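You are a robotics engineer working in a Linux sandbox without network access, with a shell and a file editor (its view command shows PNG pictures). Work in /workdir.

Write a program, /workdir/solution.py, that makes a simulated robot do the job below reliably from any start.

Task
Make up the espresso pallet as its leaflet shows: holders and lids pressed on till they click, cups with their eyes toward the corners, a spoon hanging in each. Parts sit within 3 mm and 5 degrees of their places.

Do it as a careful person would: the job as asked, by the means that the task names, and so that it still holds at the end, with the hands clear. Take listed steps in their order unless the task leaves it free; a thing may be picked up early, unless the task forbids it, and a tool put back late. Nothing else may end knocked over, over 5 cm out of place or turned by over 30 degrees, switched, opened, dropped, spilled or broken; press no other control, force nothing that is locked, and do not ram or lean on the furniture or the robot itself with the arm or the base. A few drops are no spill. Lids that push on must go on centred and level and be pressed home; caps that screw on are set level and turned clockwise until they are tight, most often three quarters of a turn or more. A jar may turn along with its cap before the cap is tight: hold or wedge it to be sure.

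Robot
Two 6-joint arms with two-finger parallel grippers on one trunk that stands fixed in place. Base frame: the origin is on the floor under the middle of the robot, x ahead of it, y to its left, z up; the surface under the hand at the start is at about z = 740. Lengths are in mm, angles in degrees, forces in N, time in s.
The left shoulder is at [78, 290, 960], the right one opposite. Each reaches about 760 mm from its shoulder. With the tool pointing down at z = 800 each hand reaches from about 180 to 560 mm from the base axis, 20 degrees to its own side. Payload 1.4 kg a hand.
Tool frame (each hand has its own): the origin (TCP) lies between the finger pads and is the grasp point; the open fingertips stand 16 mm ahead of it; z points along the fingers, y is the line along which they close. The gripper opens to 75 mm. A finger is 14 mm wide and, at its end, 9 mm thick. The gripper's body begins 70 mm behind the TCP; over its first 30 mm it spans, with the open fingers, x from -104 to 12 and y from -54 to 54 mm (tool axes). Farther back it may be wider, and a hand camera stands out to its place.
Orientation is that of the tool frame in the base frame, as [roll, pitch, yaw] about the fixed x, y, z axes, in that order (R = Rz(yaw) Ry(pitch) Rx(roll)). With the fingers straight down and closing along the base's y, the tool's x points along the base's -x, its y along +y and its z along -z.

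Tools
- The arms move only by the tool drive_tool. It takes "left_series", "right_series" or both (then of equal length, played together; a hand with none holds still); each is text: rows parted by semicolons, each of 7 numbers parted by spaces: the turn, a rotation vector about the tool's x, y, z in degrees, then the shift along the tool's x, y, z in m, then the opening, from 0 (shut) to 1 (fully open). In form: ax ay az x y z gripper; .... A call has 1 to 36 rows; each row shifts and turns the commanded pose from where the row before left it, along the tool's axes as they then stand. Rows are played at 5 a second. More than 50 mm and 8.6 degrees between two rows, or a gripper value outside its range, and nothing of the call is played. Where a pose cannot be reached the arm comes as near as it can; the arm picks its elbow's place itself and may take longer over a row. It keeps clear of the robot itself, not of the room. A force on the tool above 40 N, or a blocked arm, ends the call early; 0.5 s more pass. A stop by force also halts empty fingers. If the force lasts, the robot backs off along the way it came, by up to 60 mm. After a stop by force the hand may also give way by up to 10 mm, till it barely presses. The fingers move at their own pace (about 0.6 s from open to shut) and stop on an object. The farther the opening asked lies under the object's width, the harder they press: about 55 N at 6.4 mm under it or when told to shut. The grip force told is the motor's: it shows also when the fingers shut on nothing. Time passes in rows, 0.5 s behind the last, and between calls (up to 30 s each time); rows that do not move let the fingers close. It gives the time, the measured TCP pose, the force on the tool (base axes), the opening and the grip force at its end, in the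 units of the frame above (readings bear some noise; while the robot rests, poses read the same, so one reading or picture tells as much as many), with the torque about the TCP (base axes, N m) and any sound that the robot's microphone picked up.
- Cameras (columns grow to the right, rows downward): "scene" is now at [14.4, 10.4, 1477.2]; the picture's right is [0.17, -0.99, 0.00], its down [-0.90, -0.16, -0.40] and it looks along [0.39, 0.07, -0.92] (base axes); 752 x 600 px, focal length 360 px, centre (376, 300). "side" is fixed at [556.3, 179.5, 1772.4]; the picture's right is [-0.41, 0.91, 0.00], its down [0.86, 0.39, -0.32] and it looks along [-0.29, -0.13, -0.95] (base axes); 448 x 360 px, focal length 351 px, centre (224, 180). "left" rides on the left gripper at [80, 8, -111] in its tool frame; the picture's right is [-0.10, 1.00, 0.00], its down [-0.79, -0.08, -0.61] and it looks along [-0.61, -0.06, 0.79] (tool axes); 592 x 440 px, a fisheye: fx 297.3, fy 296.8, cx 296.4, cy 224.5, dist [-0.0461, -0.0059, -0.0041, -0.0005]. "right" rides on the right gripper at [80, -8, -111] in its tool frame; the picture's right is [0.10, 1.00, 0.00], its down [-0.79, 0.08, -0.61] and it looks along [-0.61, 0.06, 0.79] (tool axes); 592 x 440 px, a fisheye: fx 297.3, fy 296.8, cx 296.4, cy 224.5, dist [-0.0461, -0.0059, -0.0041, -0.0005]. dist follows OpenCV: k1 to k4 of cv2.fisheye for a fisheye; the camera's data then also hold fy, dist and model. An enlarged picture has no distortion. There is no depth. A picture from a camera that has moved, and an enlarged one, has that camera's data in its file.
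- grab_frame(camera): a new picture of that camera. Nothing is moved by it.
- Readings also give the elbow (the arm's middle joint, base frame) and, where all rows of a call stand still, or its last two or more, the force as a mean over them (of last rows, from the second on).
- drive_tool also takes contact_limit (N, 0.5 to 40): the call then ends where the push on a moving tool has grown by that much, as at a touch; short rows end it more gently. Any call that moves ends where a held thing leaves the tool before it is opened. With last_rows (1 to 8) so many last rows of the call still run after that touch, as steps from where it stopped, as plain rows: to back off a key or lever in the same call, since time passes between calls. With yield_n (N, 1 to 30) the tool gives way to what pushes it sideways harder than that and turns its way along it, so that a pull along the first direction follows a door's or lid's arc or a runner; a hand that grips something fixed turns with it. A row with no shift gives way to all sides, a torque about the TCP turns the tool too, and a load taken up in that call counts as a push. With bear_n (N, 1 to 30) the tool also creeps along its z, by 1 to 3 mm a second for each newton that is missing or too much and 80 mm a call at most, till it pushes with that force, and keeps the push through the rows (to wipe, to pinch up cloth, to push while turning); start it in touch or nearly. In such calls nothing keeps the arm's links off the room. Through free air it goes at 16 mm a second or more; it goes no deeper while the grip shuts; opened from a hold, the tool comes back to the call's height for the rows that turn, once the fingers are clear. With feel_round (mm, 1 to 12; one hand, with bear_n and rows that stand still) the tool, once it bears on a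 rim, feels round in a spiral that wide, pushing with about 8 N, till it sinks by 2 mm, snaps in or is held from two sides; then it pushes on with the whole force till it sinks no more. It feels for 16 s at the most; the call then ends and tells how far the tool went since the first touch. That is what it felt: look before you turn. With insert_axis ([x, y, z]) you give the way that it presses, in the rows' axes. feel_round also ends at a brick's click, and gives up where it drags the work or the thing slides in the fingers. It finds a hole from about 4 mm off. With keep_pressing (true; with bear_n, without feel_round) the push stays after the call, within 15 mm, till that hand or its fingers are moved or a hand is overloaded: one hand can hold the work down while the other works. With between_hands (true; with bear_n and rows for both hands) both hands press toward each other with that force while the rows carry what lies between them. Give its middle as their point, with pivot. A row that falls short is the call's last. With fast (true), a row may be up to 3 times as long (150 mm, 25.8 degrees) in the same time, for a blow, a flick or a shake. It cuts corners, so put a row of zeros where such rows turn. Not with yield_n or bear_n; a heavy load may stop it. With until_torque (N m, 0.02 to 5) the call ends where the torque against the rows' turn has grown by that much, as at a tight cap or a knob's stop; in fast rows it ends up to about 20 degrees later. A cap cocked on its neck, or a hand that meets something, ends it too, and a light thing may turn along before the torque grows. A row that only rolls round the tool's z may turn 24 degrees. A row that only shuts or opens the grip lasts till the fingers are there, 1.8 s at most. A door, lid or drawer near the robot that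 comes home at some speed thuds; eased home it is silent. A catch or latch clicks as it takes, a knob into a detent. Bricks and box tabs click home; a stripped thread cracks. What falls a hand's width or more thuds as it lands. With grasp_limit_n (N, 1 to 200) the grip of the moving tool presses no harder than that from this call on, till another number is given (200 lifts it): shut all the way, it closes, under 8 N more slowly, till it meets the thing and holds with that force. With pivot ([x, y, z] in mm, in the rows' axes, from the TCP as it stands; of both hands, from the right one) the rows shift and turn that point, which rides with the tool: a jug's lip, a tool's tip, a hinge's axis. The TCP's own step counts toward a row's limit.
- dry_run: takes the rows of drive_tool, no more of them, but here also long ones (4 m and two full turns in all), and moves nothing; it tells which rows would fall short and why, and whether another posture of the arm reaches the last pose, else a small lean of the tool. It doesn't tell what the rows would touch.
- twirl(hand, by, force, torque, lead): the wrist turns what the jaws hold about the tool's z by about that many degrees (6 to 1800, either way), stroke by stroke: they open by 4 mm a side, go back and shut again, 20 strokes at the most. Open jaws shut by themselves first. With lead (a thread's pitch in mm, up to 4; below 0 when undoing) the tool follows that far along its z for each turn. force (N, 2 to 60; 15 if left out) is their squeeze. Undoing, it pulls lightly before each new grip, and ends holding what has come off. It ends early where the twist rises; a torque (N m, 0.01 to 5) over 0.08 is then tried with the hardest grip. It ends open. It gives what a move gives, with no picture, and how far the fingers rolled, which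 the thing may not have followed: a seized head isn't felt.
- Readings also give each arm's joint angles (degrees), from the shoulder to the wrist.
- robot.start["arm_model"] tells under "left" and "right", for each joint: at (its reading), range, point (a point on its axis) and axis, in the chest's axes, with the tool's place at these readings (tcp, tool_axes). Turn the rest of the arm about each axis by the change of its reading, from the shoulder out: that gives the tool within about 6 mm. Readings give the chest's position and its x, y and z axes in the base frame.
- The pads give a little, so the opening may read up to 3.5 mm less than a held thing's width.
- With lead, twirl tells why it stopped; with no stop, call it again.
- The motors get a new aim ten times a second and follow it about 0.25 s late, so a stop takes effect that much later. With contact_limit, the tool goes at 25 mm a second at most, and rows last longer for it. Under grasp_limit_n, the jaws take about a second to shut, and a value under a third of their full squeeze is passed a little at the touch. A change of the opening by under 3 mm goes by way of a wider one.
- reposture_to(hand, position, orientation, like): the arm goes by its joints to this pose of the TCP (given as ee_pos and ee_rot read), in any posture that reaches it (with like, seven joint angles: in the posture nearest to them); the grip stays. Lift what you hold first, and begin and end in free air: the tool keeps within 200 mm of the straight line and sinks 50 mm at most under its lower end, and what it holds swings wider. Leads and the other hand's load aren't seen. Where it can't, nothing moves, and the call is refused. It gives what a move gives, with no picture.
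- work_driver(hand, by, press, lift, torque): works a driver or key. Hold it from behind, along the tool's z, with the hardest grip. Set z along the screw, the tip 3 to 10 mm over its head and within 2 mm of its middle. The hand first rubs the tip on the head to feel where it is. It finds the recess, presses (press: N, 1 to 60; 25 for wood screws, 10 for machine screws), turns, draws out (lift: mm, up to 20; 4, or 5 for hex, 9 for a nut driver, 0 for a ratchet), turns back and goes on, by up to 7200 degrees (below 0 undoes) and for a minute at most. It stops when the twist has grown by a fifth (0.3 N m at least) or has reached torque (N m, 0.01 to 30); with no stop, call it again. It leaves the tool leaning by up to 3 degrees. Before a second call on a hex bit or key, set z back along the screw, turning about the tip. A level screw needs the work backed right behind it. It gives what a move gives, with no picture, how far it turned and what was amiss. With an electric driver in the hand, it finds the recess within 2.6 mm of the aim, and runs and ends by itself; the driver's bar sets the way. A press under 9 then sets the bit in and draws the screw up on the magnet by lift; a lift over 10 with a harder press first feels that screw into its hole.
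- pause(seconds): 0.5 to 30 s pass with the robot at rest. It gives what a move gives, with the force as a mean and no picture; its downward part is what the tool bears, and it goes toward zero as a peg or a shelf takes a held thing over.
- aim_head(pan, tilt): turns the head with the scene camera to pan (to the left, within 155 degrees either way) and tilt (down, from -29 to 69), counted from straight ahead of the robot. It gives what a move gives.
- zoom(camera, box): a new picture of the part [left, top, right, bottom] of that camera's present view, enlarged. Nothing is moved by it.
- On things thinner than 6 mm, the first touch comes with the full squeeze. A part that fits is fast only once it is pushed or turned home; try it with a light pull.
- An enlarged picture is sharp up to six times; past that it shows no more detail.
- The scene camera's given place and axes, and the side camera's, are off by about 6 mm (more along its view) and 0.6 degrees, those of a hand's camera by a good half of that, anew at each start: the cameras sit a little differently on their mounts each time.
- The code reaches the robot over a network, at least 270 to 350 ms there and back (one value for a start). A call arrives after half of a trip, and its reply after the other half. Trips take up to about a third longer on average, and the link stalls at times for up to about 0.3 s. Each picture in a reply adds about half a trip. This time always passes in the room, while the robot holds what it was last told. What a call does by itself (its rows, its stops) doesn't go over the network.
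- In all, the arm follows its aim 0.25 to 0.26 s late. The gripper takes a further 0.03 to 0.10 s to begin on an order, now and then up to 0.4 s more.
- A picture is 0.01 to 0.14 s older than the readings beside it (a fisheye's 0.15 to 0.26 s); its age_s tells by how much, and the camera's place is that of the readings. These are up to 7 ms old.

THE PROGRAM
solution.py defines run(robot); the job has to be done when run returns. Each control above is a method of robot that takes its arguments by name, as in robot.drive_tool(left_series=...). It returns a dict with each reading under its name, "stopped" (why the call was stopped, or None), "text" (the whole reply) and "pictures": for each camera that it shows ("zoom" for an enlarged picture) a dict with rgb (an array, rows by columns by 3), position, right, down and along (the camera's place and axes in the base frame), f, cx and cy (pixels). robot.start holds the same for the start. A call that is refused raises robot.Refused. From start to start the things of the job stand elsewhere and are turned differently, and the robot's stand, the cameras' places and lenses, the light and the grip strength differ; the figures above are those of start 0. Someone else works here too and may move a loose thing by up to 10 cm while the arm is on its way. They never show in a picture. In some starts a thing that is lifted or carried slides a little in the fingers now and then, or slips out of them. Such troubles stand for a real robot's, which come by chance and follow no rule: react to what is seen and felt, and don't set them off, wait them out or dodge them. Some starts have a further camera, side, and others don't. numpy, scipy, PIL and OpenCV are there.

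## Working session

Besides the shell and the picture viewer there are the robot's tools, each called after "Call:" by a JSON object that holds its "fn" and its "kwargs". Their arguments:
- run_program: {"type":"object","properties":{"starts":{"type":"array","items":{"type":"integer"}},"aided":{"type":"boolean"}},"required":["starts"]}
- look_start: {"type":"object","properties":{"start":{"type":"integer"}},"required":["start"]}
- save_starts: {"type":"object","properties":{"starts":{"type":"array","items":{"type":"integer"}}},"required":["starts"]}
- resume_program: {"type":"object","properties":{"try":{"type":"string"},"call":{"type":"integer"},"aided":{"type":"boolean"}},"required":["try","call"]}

Start 0 reads:
t: 0.0
left_ee_pos: [300.7, 144.1, 974.7]
left_ee_rot: [-179.9, -0.1, 179.9]
left_ft_force: [0.5, -0.5, 0.2]
left_moment: [-0.01, -0.01, 0.01]
left_grip_width: 74.8
left_gripper_force: 0.1
left_joint angles: [28.6, 11.5, 0.0, 93.1, 75.4, 89.8, 28.5]
left_elbow: [124.3, 264.9, 1218.2]
right_ee_pos: [317.4, -104.9, 974.9]
right_ee_rot: [179.5, 0.1, 180.0]
right_ft_force: [0.9, 0.6, 0.4]
right_moment: [-0.02, 0.02, 0.01]
right_grip_width: 75.1
right_gripper_force: 0.0
right_joint angles: [32.8, 18.8, 0.0, 83.8, 77.1, 89.6, 32.7]
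right_elbow: [148.5, -241.9, 1207.6]
chest position: [-0.1, -0.1, 960.0]
chest axes: [[1.0, 0.0, 0.0], [0.0, 1.0, 0.0], [0.0, 0.0, 1.0]]
head pan, tilt: [9.8, 66.4]
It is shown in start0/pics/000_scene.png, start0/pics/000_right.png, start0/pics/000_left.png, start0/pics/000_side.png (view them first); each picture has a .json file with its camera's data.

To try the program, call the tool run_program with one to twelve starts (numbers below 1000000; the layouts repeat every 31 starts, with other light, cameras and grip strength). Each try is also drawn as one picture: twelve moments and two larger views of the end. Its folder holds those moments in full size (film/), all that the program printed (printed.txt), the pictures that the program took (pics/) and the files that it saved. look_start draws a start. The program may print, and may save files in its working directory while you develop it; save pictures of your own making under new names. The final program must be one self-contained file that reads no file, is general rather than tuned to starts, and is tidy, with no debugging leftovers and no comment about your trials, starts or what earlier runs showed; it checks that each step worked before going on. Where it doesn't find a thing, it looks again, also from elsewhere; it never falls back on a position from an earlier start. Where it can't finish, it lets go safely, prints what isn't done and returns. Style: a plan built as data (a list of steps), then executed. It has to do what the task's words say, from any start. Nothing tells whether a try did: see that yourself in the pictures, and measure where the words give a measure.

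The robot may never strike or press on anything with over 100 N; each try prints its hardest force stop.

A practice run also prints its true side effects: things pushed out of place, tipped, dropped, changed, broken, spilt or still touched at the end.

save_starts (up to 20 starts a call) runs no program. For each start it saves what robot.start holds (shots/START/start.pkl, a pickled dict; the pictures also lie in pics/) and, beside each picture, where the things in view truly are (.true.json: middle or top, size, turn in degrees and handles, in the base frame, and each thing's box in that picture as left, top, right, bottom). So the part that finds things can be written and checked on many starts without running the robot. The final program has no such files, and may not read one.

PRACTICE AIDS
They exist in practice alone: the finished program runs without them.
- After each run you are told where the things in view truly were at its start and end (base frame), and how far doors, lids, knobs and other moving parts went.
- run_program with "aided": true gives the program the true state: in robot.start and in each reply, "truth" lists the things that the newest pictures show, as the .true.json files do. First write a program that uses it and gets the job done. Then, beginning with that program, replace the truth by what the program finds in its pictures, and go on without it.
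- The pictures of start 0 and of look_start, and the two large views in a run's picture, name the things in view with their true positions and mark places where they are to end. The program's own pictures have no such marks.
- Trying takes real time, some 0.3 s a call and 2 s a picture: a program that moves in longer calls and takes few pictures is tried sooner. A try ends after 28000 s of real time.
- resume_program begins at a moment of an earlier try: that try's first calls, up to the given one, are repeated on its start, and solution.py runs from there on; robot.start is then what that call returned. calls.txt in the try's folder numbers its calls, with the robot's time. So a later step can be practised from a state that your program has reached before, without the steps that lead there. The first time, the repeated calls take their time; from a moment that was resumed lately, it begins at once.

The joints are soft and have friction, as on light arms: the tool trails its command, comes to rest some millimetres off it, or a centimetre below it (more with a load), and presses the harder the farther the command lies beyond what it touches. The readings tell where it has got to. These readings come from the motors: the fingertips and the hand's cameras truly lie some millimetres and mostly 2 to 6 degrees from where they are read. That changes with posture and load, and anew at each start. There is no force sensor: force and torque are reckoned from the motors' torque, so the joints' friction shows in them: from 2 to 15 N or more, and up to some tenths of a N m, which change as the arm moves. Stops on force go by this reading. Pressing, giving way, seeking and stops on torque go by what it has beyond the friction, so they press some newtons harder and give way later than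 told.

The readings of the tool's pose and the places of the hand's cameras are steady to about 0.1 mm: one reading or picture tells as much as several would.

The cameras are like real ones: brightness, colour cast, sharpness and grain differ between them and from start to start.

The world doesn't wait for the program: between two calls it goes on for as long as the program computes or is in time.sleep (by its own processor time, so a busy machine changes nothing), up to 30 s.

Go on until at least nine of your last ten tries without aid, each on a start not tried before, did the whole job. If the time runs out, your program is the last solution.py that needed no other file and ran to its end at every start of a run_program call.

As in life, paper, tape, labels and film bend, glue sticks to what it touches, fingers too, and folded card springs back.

```bash
cd /workdir && ls -laR . | head -50 && nproc && free -g && python3 -c "import cv2, numpy, scipy; print(cv2.__version__, numpy.__version__, scipy.__version__)"; for f in start0/pics/*.json; do echo $f; cat $f; echo; done
```

```text
.:
total 16
drwxr-xr-x  4 agent agent 4096 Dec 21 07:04 .
drwxr-xr-x 22 root  root  4096 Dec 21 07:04 ..
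drwxr-xr-x  2 agent agent 4096 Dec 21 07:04 pics
drwxr-xr-x  3 agent agent 4096 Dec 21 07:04 start0

./pics:
total 8
drwxr-xr-x 2 agent agent 4096 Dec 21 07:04 .
drwxr-xr-x 4 agent agent 4096 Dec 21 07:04 ..

./start0:
total 12
drwxr-xr-x 3 agent agent 4096 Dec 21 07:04 .
drwxr-xr-x 4 agent agent 4096 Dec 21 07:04 ..
drwxr-xr-x 2 agent agent 4096 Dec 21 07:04 pics

./start0/pics:
total 1560
drwxr-xr-x 2 agent agent   4096 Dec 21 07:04 .
drwxr-xr-x 3 agent agent   4096 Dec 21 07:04 ..
-rw-r--r-- 1 agent agent    274 Jan  1  1970 000_left.json
-rw-r--r-- 1 agent agent 360125 Jan  1  1970 000_left.png
-rw-r--r-- 1 agent agent    275 Jan  1  1970 000_right.json
-rw-r--r-- 1 agent agent 365273 Jan  1  1970 000_right.png
-rw-r--r-- 1 agent agent    192 Jan  1  1970 000_scene.json
-rw-r--r-- 1 agent agent 583344 Jan  1  1970 000_scene.png
-rw-r--r-- 1 agent agent    194 Jan  1  1970 000_side.json
-rw-r--r-- 1 agent agent 257362 Jan  1  1970 000_side.png
2
               total        used        free      shared  buff/cache   available
Mem:               3           0           3           0           0           3
Swap:              0           0           0
4.12.0 2.3.5 1.16.1
start0/pics/000_left.json
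{"position": [220.3, 151.8, 1084.6], "right": [0.1008, 0.9949, -0.0015], "down": [0.789, -0.079, 0.6093], "along": [0.606, -0.0626, -0.7929], "f": 297.3, "cx": 296.4, "cy": 224.5, "fy": 296.8, "dist": [-0.0461, -0.0059, -0.0041, -0.0005], "model": "fisheye", "age_s": 0.189}
start0/pics/000_right.json
{"position": [236.0, -114.9, 1084.9], "right": [-0.0977, 0.9951, 0.0094], "down": [0.7869, 0.0714, 0.613], "along": [0.6094, 0.0673, -0.7901], "f": 297.3, "cx": 296.4, "cy": 224.5, "fy": 296.8, "dist": [-0.0461, -0.0059, -0.0041, -0.0005], "model": "fisheye", "age_s": 0.237}
start0/pics/000_scene.json
{"position": [14.4, 10.4, 1477.2], "right": [0.1698, -0.9855, 0.0], "down": [-0.903, -0.1556, -0.4005], "along": [0.3947, 0.068, -0.9163], "f": 360.1, "cx": 376.0, "cy": 300.0, "age_s": 0.042}
start0/pics/000_side.json
{"position": [556.3, 179.5, 1772.4], "right": [-0.4137, 0.9104, 0.0], "down": [0.8621, 0.3918, -0.3214], "along": [-0.2926, -0.133, -0.947], "f": 350.8, "cx": 224.0, "cy": 180.0, "age_s": 0.033}
```

View /workdir/start0/pics/000_scene.png

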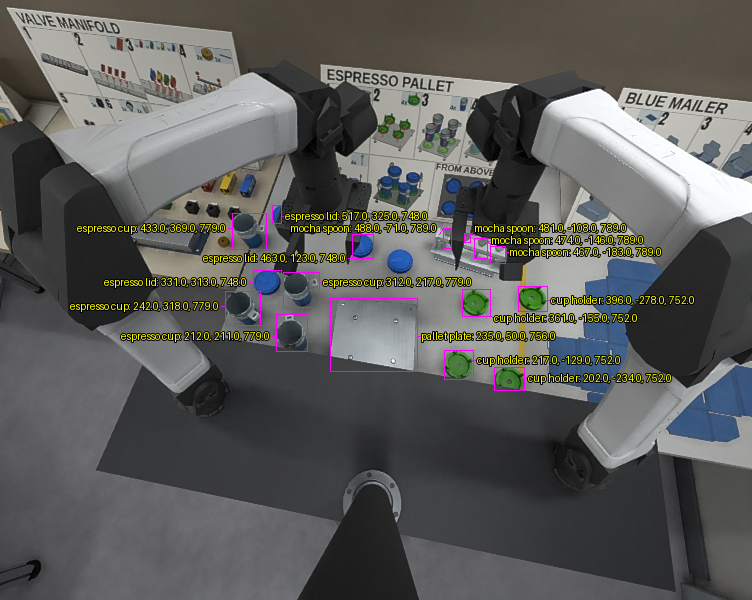

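View /workdir/start0/pics/000_right.png

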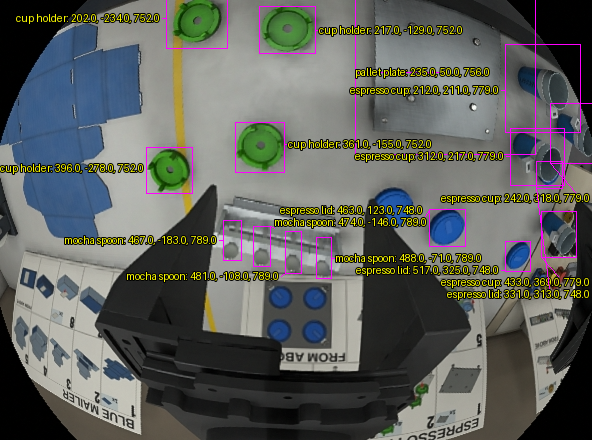

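View /workdir/start0/pics/000_left.png

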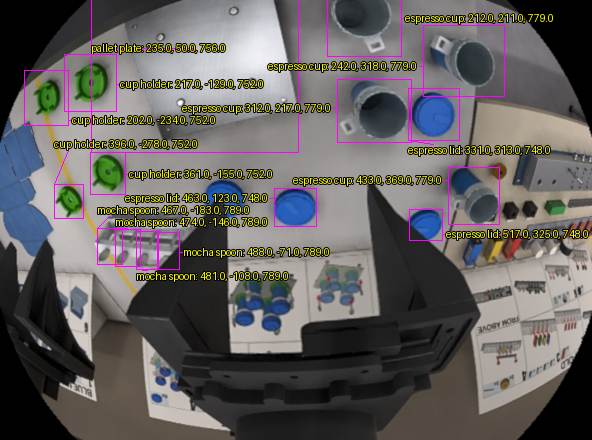

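View /workdir/start0/pics/000_side.png

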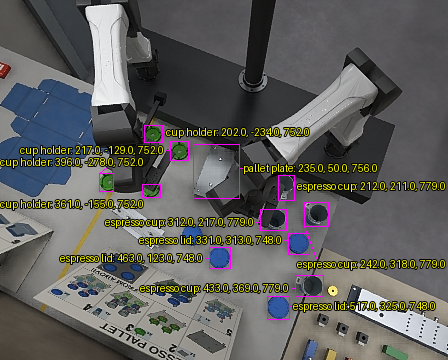

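Call:
{"fn": "save_starts", "kwargs": {"starts": [0,1,2,3,4,5,6,7,8,9,10,11]}}

```text
shots/0: start.pkl, pics/000_scene.true.json, pics/000_right.true.json, pics/000_left.true.json, pics/000_side.true.json
shots/1: start.pkl, pics/000_scene.true.json, pics/000_right.true.json, pics/000_left.true.json, pics/000_side.true.json
shots/2: start.pkl, pics/000_scene.true.json, pics/000_right.true.json, pics/000_left.true.json, pics/000_side.true.json
shots/3: start.pkl, pics/000_scene.true.json, pics/000_right.true.json, pics/000_left.true.json, pics/000_side.true.json
shots/4: start.pkl, pics/000_scene.true.json, pics/000_right.true.json, pics/000_left.true.json, pics/000_side.true.json
shots/5: start.pkl, pics/000_scene.true.json, pics/000_right.true.json, pics/000_left.true.json, pics/000_side.true.json
shots/6: start.pkl, pics/000_scene.true.json, pics/000_right.true.json, pics/000_left.true.json, pics/000_side.true.json
shots/7: start.pkl, pics/000_scene.true.json, pics/000_right.true.json, pics/000_left.true.json, pics/000_side.true.json
shots/8: start.pkl, pics/000_scene.true.json, pics/000_right.true.json, pics/000_left.true.json, pics/000_side.true.json
shots/9: start.pkl, pics/000_scene.true.json, pics/000_right.true.json, pics/000_left.true.json, pics/000_side.true.json
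shots/10: start.pkl, pics/000_scene.true.json, pics/000_right.true.json, pics/000_left.true.json, pics/000_side.true.json
shots/11: start.pkl, pics/000_scene.true.json, pics/000_right.true.json, pics/000_left.true.json, pics/000_side.true.json
```

```bash
cd /workdir && ls -R shots | head -40; cat shots/0/pics/*scene*.true.json; python3 -c "
import pickle
d=pickle.load(open('shots/0/start.pkl','rb'))
for k,v in d.items():
    if k=='pictures':
        for c,p in v.items(): print(c,{a:(b if a!='rgb' else b.shape) for a,b in p.items()})
    else: print(k,':',v)
"
```

```text
shots:
0
1
10
11
2
3
4
5
6
7
8
9

shots/0:
pics
start.pkl

shots/0/pics:
000_left.json
000_left.png
000_left.true.json
000_right.json
000_right.png
000_right.true.json
000_scene.json
000_scene.png
000_scene.true.json
000_side.json
000_side.png
000_side.true.json

shots/1:
pics
start.pkl

shots/1/pics:
000_left.json
000_left.png
000_left.true.json
{"time_s": 0.0, "things": [{"name": "pallet plate", "centre": [235.0, 50.0, 756.0], "size": [170.0, 170.0, 31.0], "yaw": -85.0, "tilt": 0, "foot_top_z": [740.0, 771.0], "box": [330, 298, 417, 371]}, {"name": "espresso cup", "centre": [212.0, 211.0, 779.0], "size": [68.0, 51.0, 78.0], "yaw": 21.0, "tilt": 0, "foot_top_z": [740.0, 818.0], "box": [276, 314, 307, 351]}, {"name": "mocha spoon", "centre": [488.0, -71.0, 789.0], "size": [5.0, 20.0, 82.0], "yaw": 170.0, "tilt": 0, "foot_top_z": [748.0, 830.0], "box": [443, 228, 451, 248]}, {"name": "espresso cup", "centre": [242.0, 318.0, 779.0], "size": [68.0, 51.0, 78.0], "yaw": -113.0, "tilt": 0, "foot_top_z": [740.0, 818.0], "box": [225, 291, 260, 325]}, {"name": "mocha spoon", "centre": [481.0, -108.0, 789.0], "size": [5.0, 20.0, 82.0], "yaw": 170.0, "tilt": 0, "foot_top_z": [748.0, 830.0], "box": [464, 233, 470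, 242]}, {"name": "espresso cup", "centre": [312.0, 217.0, 779.0], "size": [68.0, 51.0, 78.0], "yaw": -64.0, "tilt": 0, "foot_top_z": [740.0, 818.0], "box": [283, 272, 319, 307]}, {"name": "mocha spoon", "centre": [474.0, -146.0, 789.0], "size": [5.0, 20.0, 82.0], "yaw": 170.0, "tilt": 0, "foot_top_z": [748.0, 830.0], "box": [474, 238, 487, 258]}, {"name": "espresso cup", "centre": [433.0, 369.0, 779.0], "size": [68.0, 51.0, 78.0], "yaw": -88.0, "tilt": 0, "foot_top_z": [740.0, 818.0], "box": [232, 213, 266, 249]}, {"name": "mocha spoon", "centre": [467.0, -183.0, 789.0], "size": [5.0, 20.0, 82.0], "yaw": 170.0, "tilt": 0, "foot_top_z": [748.0, 830.0], "box": [490, 246, 505, 263]}, {"name": "cup holder", "centre": [217.0, -129.0, 752.0], "size": [57.0, 57.0, 25.0], "yaw": -65.0, "tilt": 0, "foot_top_z": [740.0, 765.0], "box": [444, 350, 473, 379]}, {"name": "espresso lid", "centre": [517.0, 325.0, 748.0], "size": [60.0, 58.0, 16.0], "yaw": -93.0, "tilt": 0, "foot_top_z": [740.0, 756.0], "box": [272, 205, 281, 223]}, {"name": "cup holder", "centre": [202.0, -234.0, 752.0], "size": [57.0, 57.0, 25.0], "yaw": 125.0, "tilt": 0, "foot_top_z": [740.0, 765.0], "box": [494, 367, 524, 390]}, {"name": "espresso lid", "centre": [331.0, 313.0, 748.0], "size": [60.0, 58.0, 16.0], "yaw": 75.0, "tilt": 0, "foot_top_z": [740.0, 756.0], "box": [253, 270, 281, 295]}, {"name": "cup holder", "centre": [361.0, -155.0, 752.0], "size": [57.0, 57.0, 25.0], "yaw": 107.0, "tilt": 0, "foot_top_z": [740.0, 765.0], "box": [462, 289, 490, 316]}, {"name": "espresso lid", "centre": [463.0, 123.0, 748.0], "size": [60.0, 58.0, 16.0], "yaw": -152.0, "tilt": 0, "foot_top_z": [740.0, 756.0], "box": [352, 234, 373, 258]}, {"name": "cup holder", "centre": [396.0, -278.0, 752.0], "size": [57.0, 57.0, 25.0], "yaw":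 -117.0, "tilt": 0, "foot_top_z": [740.0, 765.0], "box": [518, 286, 547, 311]}]}stopped : None
text : t: 0.0
left_ee_pos: [300.7, 144.1, 974.7]
left_ee_rot: [-179.9, -0.1, 179.9]
left_ft_force: [0.5, -0.5, 0.2]
left_moment: [-0.01, -0.01, 0.01]
left_grip_width: 74.8
left_gripper_force: 0.1
left_joint angles: [28.6, 11.5, 0.0, 93.1, 75.4, 89.8, 28.5]
left_elbow: [124.3, 264.9, 1218.2]
right_ee_pos: [317.4, -104.9, 974.9]
right_ee_rot: [179.5, 0.1, 180.0]
right_ft_force: [0.9, 0.6, 0.4]
right_moment: [-0.02, 0.02, 0.01]
right_grip_width: 75.1
right_gripper_force: 0.0
right_joint angles: [32.8, 18.8, 0.0, 83.8, 77.1, 89.6, 32.7]
right_elbow: [148.5, -241.9, 1207.6]
chest position: [-0.1, -0.1, 960.0]
chest axes: [[1.0, 0.0, 0.0], [0.0, 1.0, 0.0], [0.0, 0.0, 1.0]]
head pan, tilt: [9.8, 66.4]
t : 0.0
left_ee_pos : [300.7, 144.1, 974.7]
left_ee_rot : [-179.9, -0.1, 179.9]
left_ft_force : [0.5, -0.5, 0.2]
left_moment : [-0.01, -0.01, 0.01]
left_grip_width : 74.8
left_gripper_force : 0.1
left_joint angles : [28.6, 11.5, 0.0, 93.1, 75.4, 89.8, 28.5]
left_elbow : [124.3, 264.9, 1218.2]
right_ee_pos : [317.4, -104.9, 974.9]
right_ee_rot : [179.5, 0.1, 180.0]
right_ft_force : [0.9, 0.6, 0.4]
right_moment : [-0.02, 0.02, 0.01]
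right_grip_width : 75.1
right_gripper_force : 0.0
right_joint angles : [32.8, 18.8, 0.0, 83.8, 77.1, 89.6, 32.7]
right_elbow : [148.5, -241.9, 1207.6]
chest position : [-0.1, -0.1, 960.0]
chest axes : [[1.0, 0.0, 0.0], [0.0, 1.0, 0.0], [0.0, 0.0, 1.0]]
head pan, tilt : [9.8, 66.4]
scene {'position': array([  14.4,   10.4, 1477.2]), 'right': array([ 0.1698, -0.9855,  0.    ]), 'down': array([-0.903 , -0.1556, -0.4005]), 'along': array([ 0.3947,  0.068 , -0.9163]), 'f': 360.1, 'cx': 376.0, 'cy': 300.0, 'age_s': 0.042, 'rgb': (600, 752, 3)}
right {'position': array([ 236. , -114.9, 1084.9]), 'right': array([-0.0977,  0.9951,  0.0094]), 'down': array([0.7869, 0.0714, 0.613 ]), 'along': array([ 0.6094,  0.0673, -0.7901]), 'f': 297.3, 'cx': 296.4, 'cy': 224.5, 'fy': 296.8, 'dist': array([-0.0461, -0.0059, -0.0041, -0.0005]), 'model': 'fisheye', 'age_s': 0.237, 'rgb': (440, 592, 3)}
left {'position': array([ 220.3,  151.8, 1084.6]), 'right': array([ 0.1008,  0.9949, -0.0015]), 'down': array([ 0.789 , -0.079 ,  0.6093]), 'along': array([ 0.606 , -0.0626, -0.7929]), 'f': 297.3, 'cx': 296.4, 'cy': 224.5, 'fy': 296.8, 'dist': array([-0.0461, -0.0059, -0.0041, -0.0005]), 'model': 'fisheye', 'age_s': 0.189, 'rgb': (440, 592, 3)}
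side {'position': array([ 556.3,  179.5, 1772.4]), 'right': array([-0.4137,  0.9104,  0.    ]), 'down': array([ 0.8621,  0.3918, -0.3214]), 'along': array([-0.2926, -0.133 , -0.947 ]), 'f': 350.8, 'cx': 224.0, 'cy': 180.0, 'age_s': 0.033, 'rgb': (360, 448, 3)}
arm_model : {'left': {'at': [28.63, 11.5, 0.0, 93.11, 75.42, 89.84, 28.48], 'range': [[-148.0, 173.0], [-88.0, 118.0], [0.0, 0.0], [2.0, 175.0], [-88.0, 88.0], [2.0, 178.0], [-118.0, 118.0]], 'point': [[60.0, 300.0, -40.9], [77.5, 290.4, 0.0], [77.5, 290.4, 0.0], [123.7, 265.2, 258.7], [345.1, 144.3, 255.0], [379.8, 125.4, 181.0], [345.0, 144.3, 145.7]], 'axis': [[0.0, 0.0, -1.0], [0.4791, 0.8777, 0.0], [0.0, 0.0, 0.0], [0.4791, 0.8777, 0.0], [0.4791, 0.8777, 0.0], [0.8777, -0.4791, -0.0004], [0.0016, 0.0023, 1.0]], 'slides': [False, False, False, False, False, False, False], 'tcp': [300.8, 144.1, 14.8], 'tool_axes': [[-1.0, 0.0025, 0.0016], [0.0025, 1.0, -0.0023], [-0.0016, -0.0023, -1.0]]}, 'right': {'at': [32.76, 18.82, 0.0, 83.75, 77.06, 89.65, 32.73], 'range': [[-148.0, 173.0], [-88.0, 118.0], [0.0, 0.0], [2.0, 175.0], [-88.0, 88.0], [2.0, 178.0], [-118.0, 118.0]], 'point': [[60.0, -300.0, -40.9], [76.8, -289.2, 0.0], [76.8, -289.2, 0.0], [148.4, -243.1, 249.9], [360.5, -106.6, 255.1], [394.1, -85.0, 181.4], [361.0, -106.1, 145.8]], 'axis': [[0.0, 0.0, 1.0], [-0.5412, 0.8409, 0.0], [0.0, 0.0, 0.0], [-0.5412, 0.8409, 0.0], [-0.5412, 0.8409, 0.0], [-0.8409, -0.5411, -0.0064], [0.0021, 0.0086, -1.0]], 'slides': [False, False, False, False, False, False, False], 'tcp': [317.2, -105.0, 14.8], 'tool_axes': [[-1.0, -0.0006, -0.0021], [-0.0007, 1.0, 0.0086], [0.0021, 0.0086, -1.0]]}}
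```

```bash
cd /workdir && python3 - <<'E'
import json,glob,pickle
for s in range(12):
    seen={}
    for f in glob.glob(f'shots/{s}/pics/*.true.json'):
        for t in json.load(open(f))['things']:
            seen[(t['name'],tuple(t['centre']))]=t
    d=pickle.load(open(f'shots/{s}/start.pkl','rb'))
    print('== start',s,d['left_ee_pos'],d['right_ee_pos'],d['head pan, tilt'],d['chest position'], d['pictures']['scene']['f'], d['pictures']['left']['f'])
    for n in sorted(set(k[0] for k in seen)):
        print('  ',n,[(tuple(int(x) for x in k[1]),int(t['yaw'])) for k,t in seen.items() if k[0]==n], [t['size'] for k,t in seen.items() if k[0]==n][0])
from PIL import Image
W=Image.new('RGB',(752*3,600*2))
for i in range(6):
    W.paste(Image.open(f'shots/{i+1}/pics/000_scene.png'),(752*(i%3),600*(i//3)))
W.save('pics/m1.png')
E
```

```text
== start 0 [300.7, 144.1, 974.7] [317.4, -104.9, 974.9] [9.8, 66.4] [-0.1, -0.1, 960.0] 360.1 297.3
   cup holder [((217, -129, 752), -65), ((202, -234, 752), 125), ((361, -155, 752), 107), ((396, -278, 752), -117)] [57.0, 57.0, 25.0]
   espresso cup [((212, 211, 779), 21), ((242, 318, 779), -113), ((312, 217, 779), -64), ((433, 369, 779), -88)] [68.0, 51.0, 78.0]
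   espresso lid [((517, 325, 748), -93), ((331, 313, 748), 75), ((463, 123, 748), -152)] [60.0, 58.0, 16.0]
   mocha spoon [((488, -71, 789), 170), ((481, -108, 789), 170), ((474, -146, 789), 170), ((467, -183, 789), 170)] [5.0, 20.0, 82.0]
   pallet plate [((235, 50, 756), -85)] [170.0, 170.0, 31.0]
== start 1 [297.5, 154.2, 975.7] [279.0, -436.3, 1028.4] [6.8, 61.7] [0.1, -0.0, 960.0] 363.1 297.3
   cup holder [((409, -71, 752), 114), ((310, -138, 752), 140), ((678, -211, 752), -92), ((410, -196, 752), 19)] [57.0, 57.0, 25.0]
   espresso cup [((360, 277, 779), -169), ((361, 370, 779), -176), ((467, 247, 779), 166), ((464, 350, 779), -141)] [68.0, 51.0, 78.0]
   espresso lid [((571, 379, 748), 150), ((629, 284, 748), 26), ((579, 168, 748), 116)] [60.0, 58.0, 16.0]
   mocha spoon [((504, -103, 789), -169), ((511, -141, 789), -169), ((519, -178, 789), -169), ((526, -215, 789), -169)] [5.0, 20.0, 82.0]
   pallet plate [((417, 87, 756), 84)] [170.0, 170.0, 31.0]
== start 2 [237.2, 485.8, 972.9] [280.3, -433.9, 1029.6] [2.7, 60.1] [0.1, 0.2, 959.9] 308.3 297.3
   cup holder [((361, -45, 752), -59), ((378, -159, 752), 169), ((481, -84, 752), -32), ((573, -240, 752), -15)] [57.0, 57.0, 25.0]
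   espresso cup [((366, 248, 779), -176), ((334, 343, 779), 101), ((479, 242, 779), 178), ((442, 343, 779), -63)] [68.0, 51.0, 78.0]
   espresso lid [((574, 361, 748), -32), ((583, 262, 748), 51), ((612, 162, 748), 120)] [60.0, 58.0, 16.0]
   mocha spoon [((597, -26, 789), -178), ((598, -64, 789), -178), ((599, -102, 789), -178), ((600, -140, 789), -178)] [5.0, 20.0, 82.0]
   pallet plate [((415, 110, 756), -90)] [170.0, 170.0, 31.0]
== start 3 [343.8, 283.3, 998.2] [287.2, -420.4, 972.2] [12.6, 64.2] [0.1, 0.0, 959.9] 337.1 297.3
   cup holder [((243, -69, 752), -173), ((401, -42, 752), -113), ((443, -238, 752), 17), ((305, -176, 752), -8)] [57.0, 57.0, 25.0]
   espresso cup [((263, 245, 779), 165), ((304, 362, 779), -9), ((408, 294, 779), 168), ((398, 381, 779), -91)] [68.0, 51.0, 78.0]
   espresso lid [((525, 354, 748), -102), ((526, 263, 748), -147), ((518, 173, 748), -81)] [60.0, 58.0, 16.0]
   mocha spoon [((533, -30, 789), 176), ((530, -68, 789), 176), ((527, -106, 789), 176), ((524, -144, 789), 176)] [5.0, 20.0, 82.0]
   pallet plate [((315, 110, 756), -90)] [170.0, 170.0, 31.0]
== start 4 [299.8, 256.5, 974.4] [293.3, -408.1, 973.8] [28.2, 63.0] [-0.0, -0.1, 959.8] 285.9 297.3
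   cup holder [((381, 12, 752), -71), ((544, -194, 752), 49), ((338, -81, 752), -101), ((430, -127, 752), 127)] [57.0, 57.0, 25.0]
   espresso cup [((368, 347, 779), -137), ((355, 447, 779), -168), ((467, 313, 779), 172), ((483, 412, 779), 145)] [68.0, 51.0, 78.0]
   espresso lid [((577, 429, 748), -13), ((585, 214, 748), 54), ((476, -22, 748), 155)] [60.0, 58.0, 16.0]
   mocha spoon [((619, 5, 789), -179), ((619, -33, 789), -179), ((620, -71, 789), -179), ((621, -109, 789), -179)] [5.0, 20.0, 82.0]
   pallet plate [((423, 166, 756), -88)] [170.0, 170.0, 31.0]
== start 5 [281.2, 429.4, 1007.4] [300.4, -146.4, 974.6] [-16.3, 61.4] [-0.1, -0.0, 960.0] 305.2 297.3
   cup holder [((248, -47, 752), 18), ((241, -209, 752), -124), ((351, -119, 752), -55), ((293, -337, 752), -141)] [57.0, 57.0, 25.0]
   espresso cup [((489, 141, 779), 149), ((560, 234, 779), 153), ((587, 61, 779), -121), ((631, 167, 779), -73)] [68.0, 51.0, 78.0]
   espresso lid [((709, 80, 748), 126), ((669, -17, 748), 5), ((615, -105, 748), 84)] [60.0, 58.0, 16.0]
   mocha spoon [((502, -253, 789), 118), ((468, -271, 789), 118), ((435, -288, 789), 118), ((401, -306, 789), 118)] [5.0, 20.0, 82.0]
   pallet plate [((442, -3, 756), -135)] [170.0, 170.0, 31.0]
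== start 6 [313.1, 241.9, 974.8] [286.4, -422.8, 973.0] [17.1, 65.0] [-0.2, -0.0, 959.9] 341.3 297.3
   cup holder [((293, -64, 752), -74), ((279, -168, 752), -73), ((439, -61, 752), 149), ((409, -152, 752), 85)] [57.0, 57.0, 25.0]
   espresso cup [((359, 289, 779), 160), ((358, 383, 779), -69), ((453, 246, 779), -90), ((491, 366, 779), -163)] [68.0, 51.0, 78.0]
   espresso lid [((665, 366, 748), -74), ((551, 267, 748), 55), ((567, 167, 748), 133)] [60.0, 58.0, 16.0]
   mocha spoon [((557, -29, 789), 170), ((551, -67, 789), 170), ((545, -104, 789), 170), ((538, -142, 789), 170)] [5.0, 20.0, 82.0]
   pallet plate [((383, 104, 756), -93)] [170.0, 170.0, 31.0]
== start 7 [298.4, 152.0, 974.4] [285.2, -424.5, 1004.1] [24.9, 63.7] [0.1, -0.1, 959.9] 286.6 297.3
   cup holder [((247, -52, 752), 41), ((293, -154, 752), 91), ((391, -78, 752), 13), ((436, -232, 752), 10)] [57.0, 57.0, 25.0]
   espresso cup [((272, 267, 779), -158), ((285, 359, 779), -175), ((394, 308, 779), 31), ((402, 415, 779), 82)] [68.0, 51.0, 78.0]
   espresso lid [((538, 348, 748), -11), ((545, 234, 748), 180), ((494, 152, 748), -97)] [60.0, 58.0, 16.0]
   mocha spoon [((481, -31, 789), -159), ((494, -67, 789), -159), ((508, -102, 789), -159), ((521, -138, 789), -159)] [5.0, 20.0, 82.0]
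   pallet plate [((309, 124, 756), -90)] [170.0, 170.0, 31.0]
== start 8 [310.7, 123.9, 974.7] [264.2, -460.3, 1017.5] [5.9, 61.5] [0.2, 0.1, 960.0] 312.8 297.3
   cup holder [((303, -128, 752), -72), ((517, -304, 752), -5), ((395, -126, 752), -13), ((323, -267, 752), -166)] [57.0, 57.0, 25.0]
   espresso cup [((316, 212, 779), -24), ((294, 311, 779), 71), ((415, 207, 779), 170), ((378, 305, 779), -107)] [68.0, 51.0, 78.0]
   espresso lid [((572, 303, 748), -40), ((548, 154, 748), 9), ((566, 55, 748), 136)] [60.0, 58.0, 16.0]
   mocha spoon [((505, -76, 789), 173), ((500, -114, 789), 173), ((495, -152, 789), 173), ((490, -189, 789), 173)] [5.0, 20.0, 82.0]
   pallet plate [((403, 64, 756), -90)] [170.0, 170.0, 31.0]
== start 9 [301.4, 143.4, 1013.7] [276.4, -442.5, 974.0] [9.4, 63.7] [0.0, 0.0, 960.0] 373.5 297.3
   cup holder [((540, -232, 752), -180), ((272, -142, 752), 42), ((280, -46, 752), 143), ((376, -191, 752), 83)] [57.0, 57.0, 25.0]
   espresso cup [((260, 273, 779), -178), ((293, 356, 779), 34), ((365, 252, 779), 173), ((427, 364, 779), -52)] [68.0, 51.0, 78.0]
   espresso lid [((565, 362, 748), 152), ((485, 261, 748), 50), ((541, 160, 748), -133)] [60.0, 58.0, 16.0]
   mocha spoon [((482, -42, 789), 179), ((481, -80, 789), 179), ((481, -118, 789), 179), ((480, -156, 789), 179)] [5.0, 20.0, 82.0]
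   pallet plate [((295, 103, 756), -95)] [170.0, 170.0, 31.0]
== start 10 [285.1, 173.8, 1002.0] [271.8, -451.3, 975.6] [15.5, 65.0] [-0.1, 0.1, 960.0] 302.3 297.3
   cup holder [((504, -100, 752), -169), ((304, -103, 752), -73), ((577, -293, 752), -94), ((515, -191, 752), -17)] [57.0, 57.0, 25.0]
   espresso cup [((355, 218, 779), -12), ((364, 308, 779), -68), ((487, 207, 779), -65), ((459, 302, 779), -177)] [68.0, 51.0, 78.0]
   espresso lid [((672, 306, 748), 96), ((600, 217, 748), 70), ((551, 53, 748), -164)] [60.0, 58.0, 16.0]
   mocha spoon [((638, -64, 789), 174), ((633, -102, 789), 174), ((629, -140, 789), 174), ((625, -177, 789), 174)] [5.0, 20.0, 82.0]
   pallet plate [((387, 55, 756), -97)] [170.0, 170.0, 31.0]
== start 11 [329.4, 219.8, 974.5] [281.2, -438.7, 973.8] [10.3, 63.4] [-0.0, -0.0, 959.9] 314.5 297.3
   cup holder [((464, -70, 752), 120), ((360, -82, 752), -50), ((355, -228, 752), -75), ((447, -188, 752), -2)] [57.0, 57.0, 25.0]
   espresso cup [((286, 239, 779), -103), ((369, 359, 779), -137), ((385, 247, 779), -42), ((510, 381, 779), -17)] [68.0, 51.0, 78.0]
   espresso lid [((636, 375, 748), 65), ((564, 269, 748), 40), ((616, 167, 748), -6)] [60.0, 58.0, 16.0]
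   mocha spoon [((574, -79, 789), -169), ((581, -116, 789), -169), ((589, -153, 789), -169), ((596, -190, 789), -169)] [5.0, 20.0, 82.0]
   pallet plate [((421, 95, 756), -87)] [170.0, 170.0, 31.0]
```

View /workdir/pics/m1.png

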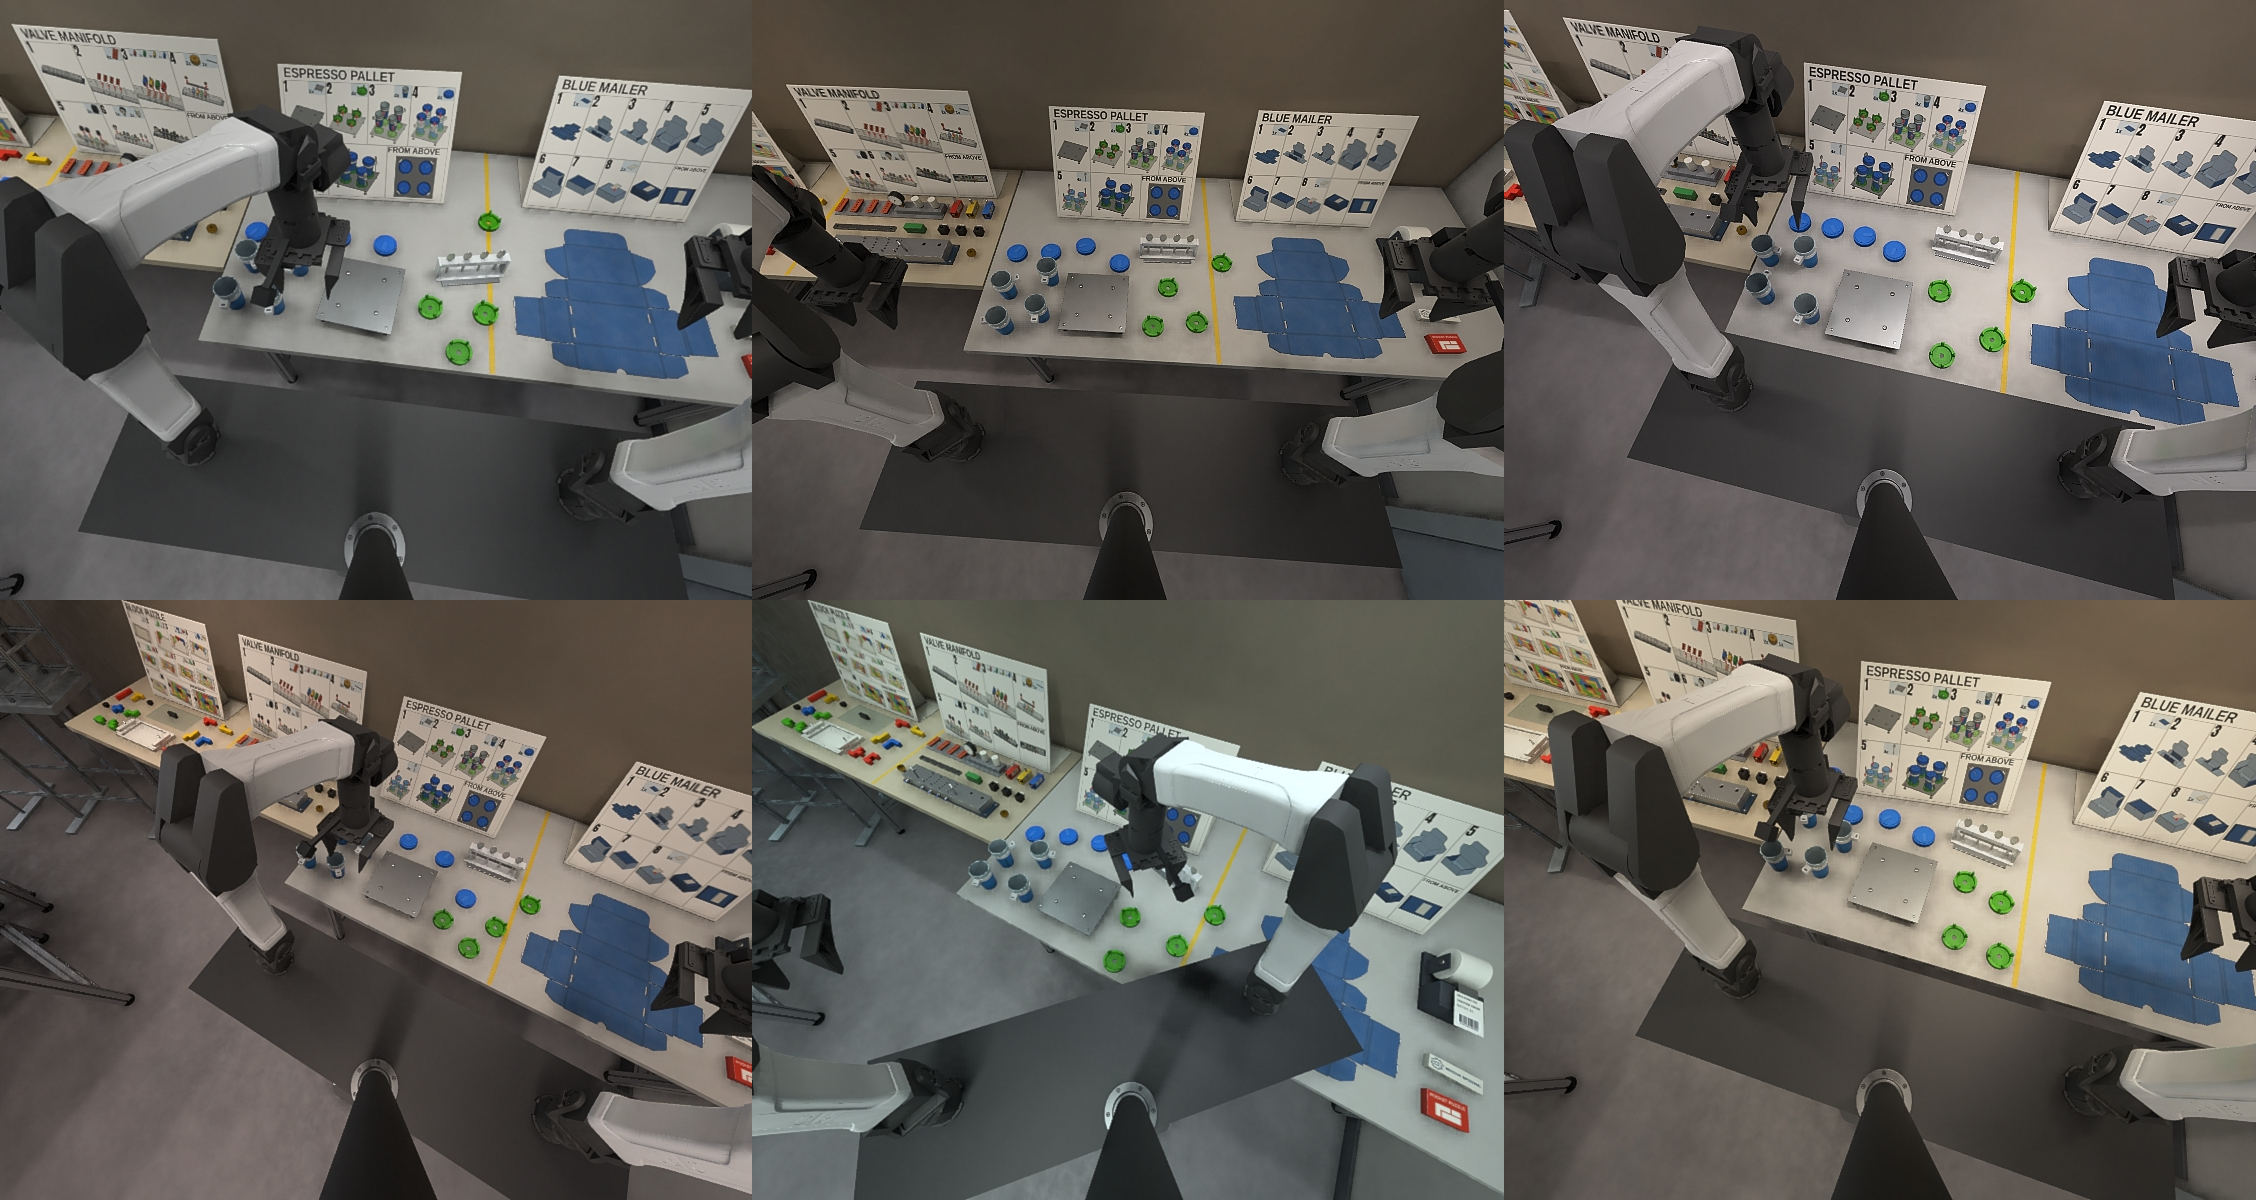

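```bash
cd /workdir && cat > solution.py <<'E'
import numpy as np
def run(robot):
    print(robot.start.keys())
    for box in [(290,100,460,228),(295,115,380,175),(370,115,455,175),(295,165,380,225),(370,165,455,225),
                (220,240,320,340),(295,262,395,342),(380,222,460,282),(380,265,480,345),(250,228,390,278)]:
        r=robot.zoom(camera='scene',box=list(box))
        p=r['pictures']['zoom']
        print({k:(v if k!='rgb' else v.shape) for k,v in p.items()})
    print(r['text']); print(r.keys())
    print(r.get('truth'))
E
```

```text
(no output)
```

Call:
{"fn": "run_program", "kwargs": {"starts": [2], "aided": true}}

```text
start 2: the program ran to its end; ended at 5 s after 10 calls; force stops 0; side effects: none; picture: runs/002_start2/film.png
truly, at the start (base frame, mm): pallet plate middle [415.0, 110.0, 756.0], turned -90.0 degrees; espresso cup middle [366.0, 248.0, 779.0], turned -176.0 degrees; mocha spoon middle [597.0, -26.0, 789.0], turned -178.0 degrees; espresso cup middle [334.0, 343.0, 779.0], turned 101.0 degrees; mocha spoon middle [598.0, -64.0, 789.0], turned -178.0 degrees; espresso cup middle [479.0, 242.0, 779.0], turned 178.0 degrees; mocha spoon middle [599.0, -102.0, 789.0], turned -178.0 degrees; espresso cup middle [442.0, 343.0, 779.0], turned -63.0 degrees; mocha spoon middle [600.0, -140.0, 789.0], turned -178.0 degrees; cup holder middle [361.0, -45.0, 752.0], turned -59.0 degrees; espresso lid middle [574.0, 361.0, 748.0], turned -32.0 degrees; cup holder middle [378.0, -159.0, 752.0], turned 169.0 degrees; espresso lid middle [583.0, 262.0, 748.0], turned 51.0 degrees; cup holder middle [481.0, -84.0, 752.0], turned -32.0 degrees; espresso lid middle [612.0, 162.0, 748.0], turned 120.0 degrees; cup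 holder middle [573.0, -240.0, 752.0], turned -15.0 degrees
truly, at the end (base frame, mm): pallet plate middle [415.0, 110.0, 756.0], turned -90.0 degrees; espresso cup middle [366.0, 248.0, 779.0], turned -176.0 degrees; mocha spoon middle [597.0, -26.0, 789.0], turned -178.0 degrees; espresso cup middle [334.0, 343.0, 779.0], turned 101.0 degrees; mocha spoon middle [598.0, -64.0, 789.0], turned -178.0 degrees; espresso cup middle [479.0, 242.0, 779.0], turned 178.0 degrees; mocha spoon middle [599.0, -102.0, 789.0], turned -178.0 degrees; espresso cup middle [442.0, 343.0, 779.0], turned -63.0 degrees; mocha spoon middle [600.0, -140.0, 789.0], turned -178.0 degrees; cup holder middle [361.0, -45.0, 752.0], turned -59.0 degrees; espresso lid middle [574.0, 361.0, 748.0], turned -32.0 degrees; cup holder middle [378.0, -159.0, 752.0], turned 169.0 degrees; espresso lid middle [583.0, 262.0, 748.0], turned 51.0 degrees; cup holder middle [481.0, -84.0, 752.0], turned -32.0 degrees; espresso lid middle [612.0, 162.0, 748.0], turned 120.0 degrees; cup holder middle [573.0, -240.0, 752.0], turned -15.0 degrees
.8668]), 'f': 1656.0, 'cx': 676.8, 'cy': 552.5, 'age_s': 0.024, 'rgb': (600, 752, 3)}
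5.37 times; it has an f, cx and cy of its own
dict_keys(['stopped', 'text', '5.37 times; it has an f, cx and cy of its own', 'truth', 'pictures'])
[{'name': 'pallet plate', 'centre': [415.0, 110.0, 756.0], 'size': [170.0, 170.0, 31.0], 'yaw': -90.0, 'tilt': 0, 'foot_top_z': [740.0, 771.0]}, {'name': 'espresso cup', 'centre': [366.0, 248.0, 779.0], 'size': [68.0, 51.0, 78.0], 'yaw': -176.0, 'tilt': 0, 'foot_top_z': [740.0, 818.0]}, {'name': 'mocha spoon', 'centre': [597.0, -26.0, 789.0], 'size': [5.0, 20.0, 82.0], 'yaw': -178.0, 'tilt': 0, 'foot_top_z': [748.0, 830.0]}, {'name': 'espresso cup', 'centre': [334.0, 343.0, 779.0], 'size': [68.0, 51.0, 78.0], 'yaw': 101.0, 'tilt': 0, 'foot_top_z': [740.0, 818.0]}, {'name': 'mocha spoon', 'centre': [598.0, -64.0, 789.0], 'size': [5.0, 20.0, 82.0], 'yaw': -178.0, 'tilt': 0, 'foot_top_z': [748.0, 830.0]}, {'name': 'espresso cup', 'centre': [479.0, 242.0, 779.0], 'size': [68.0, 51.0, 78.0], 'yaw': 178.0, 'tilt': 0, 'foot_top_z': [740.0, 818.0]}, {'name': 'mocha spoon', 'centre': [599.0, -102.0, 789.0], 'size': [5.0, 20.0, 82.0], 'yaw': -178.0, 'tilt': 0, 'foot_top_z': [748.0, 830.0]}, {'name': 'espresso cup', 'centre': [442.0, 343.0, 779.0], 'size': [68.0, 51.0, 78.0], 'yaw': -63.0, 'tilt': 0, 'foot_top_z': [740.0, 818.0]}, {'name': 'mocha spoon', 'centre': [600.0, -140.0, 789.0], 'size': [5.0, 20.0, 82.0], 'yaw': -178.0, 'tilt': 0, 'foot_top_z': [748.0, 830.0]}, {'name': 'cup holder', 'centre': [361.0, -45.0, 752.0], 'size': [57.0, 57.0, 25.0], 'yaw': -59.0, 'tilt': 0, 'foot_top_z': [740.0, 765.0]}, {'name': 'espresso lid', 'centre': [574.0, 361.0, 748.0], 'size': [60.0, 58.0, 16.0], 'yaw': -32.0, 'tilt': 0, 'foot_top_z': [740.0, 756.0]}, {'name': 'cup holder', 'centre': [378.0, -159.0, 752.0], 'size': [57.0, 57.0, 25.0], 'yaw':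 169.0, 'tilt': 0, 'foot_top_z': [740.0, 765.0]}, {'name': 'espresso lid', 'centre': [583.0, 262.0, 748.0], 'size': [60.0, 58.0, 16.0], 'yaw': 51.0, 'tilt': 0, 'foot_top_z': [740.0, 756.0]}, {'name': 'cup holder', 'centre': [481.0, -84.0, 752.0], 'size': [57.0, 57.0, 25.0], 'yaw': -32.0, 'tilt': 0, 'foot_top_z': [740.0, 765.0]}, {'name': 'espresso lid', 'centre': [612.0, 162.0, 748.0], 'size': [60.0, 58.0, 16.0], 'yaw': 120.0, 'tilt': 0, 'foot_top_z': [740.0, 756.0]}, {'name': 'cup holder', 'centre': [573.0, -240.0, 752.0], 'size': [57.0, 57.0, 25.0], 'yaw': -15.0, 'tilt': 0, 'foot_top_z': [740.0, 765.0]}]
```

```bash
cd /workdir && ls -R runs/002_start2 | head -60; cat runs/002_start2/calls.txt; python3 - <<'E'
from PIL import Image
import glob
fs=sorted(glob.glob('runs/002_start2/pics/*zoom*.png'))
print(fs,[Image.open(f).size for f in fs])
W=Image.new('RGB',(752*2,600*2))
for i,f in enumerate(fs[1:5]): W.paste(Image.open(f),(752*(i%2),600*(i//2)))
W.save('pics/m1.png')
W=Image.new('RGB',(752*2,600*2))
for i,f in enumerate(fs[5:9]): W.paste(Image.open(f),(752*(i%2),600*(i//2)))
W.save('pics/m2.png')
E
```

```text
runs/002_start2:
calls.txt
film
film.png
pics
printed.txt
solution.py

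runs/002_start2/film:
00_0s.png
01_0s.png
02_0s.png
03_0s.png
04_0s.png
05_0s.png
06_5s.png
07_5s.png
08_5s.png
09_5s.png
10_5s.png
11_5s.png

runs/002_start2/pics:
000_left.json
000_left.png
000_right.json
000_right.png
000_scene.json
000_scene.png
000_side.json
000_side.png
001_zoom.json
001_zoom.png
002_zoom.json
002_zoom.png
003_zoom.json
003_zoom.png
004_zoom.json
004_zoom.png
005_zoom.json
005_zoom.png
006_zoom.json
006_zoom.png
007_zoom.json
007_zoom.png
008_zoom.json
008_zoom.png
009_zoom.json
009_zoom.png
010_zoom.json
010_zoom.png
1 0.3 s zoom
2 0.7 s zoom
3 1.2 s zoom
4 1.7 s zoom
5 2.1 s zoom
6 2.6 s zoom
7 3.0 s zoom
8 3.5 s zoom
9 4.0 s zoom
10 4.5 s zoom
['runs/002_start2/pics/001_zoom.png', 'runs/002_start2/pics/002_zoom.png', 'runs/002_start2/pics/003_zoom.png', 'runs/002_start2/pics/004_zoom.png', 'runs/002_start2/pics/005_zoom.png', 'runs/002_start2/pics/006_zoom.png', 'runs/002_start2/pics/007_zoom.png', 'runs/002_start2/pics/008_zoom.png', 'runs/002_start2/pics/009_zoom.png', 'runs/002_start2/pics/010_zoom.png'] [(752, 600), (752, 600), (752, 600), (752, 600), (752, 600), (752, 600), (752, 600), (752, 600), (752, 600), (752, 600)]
```

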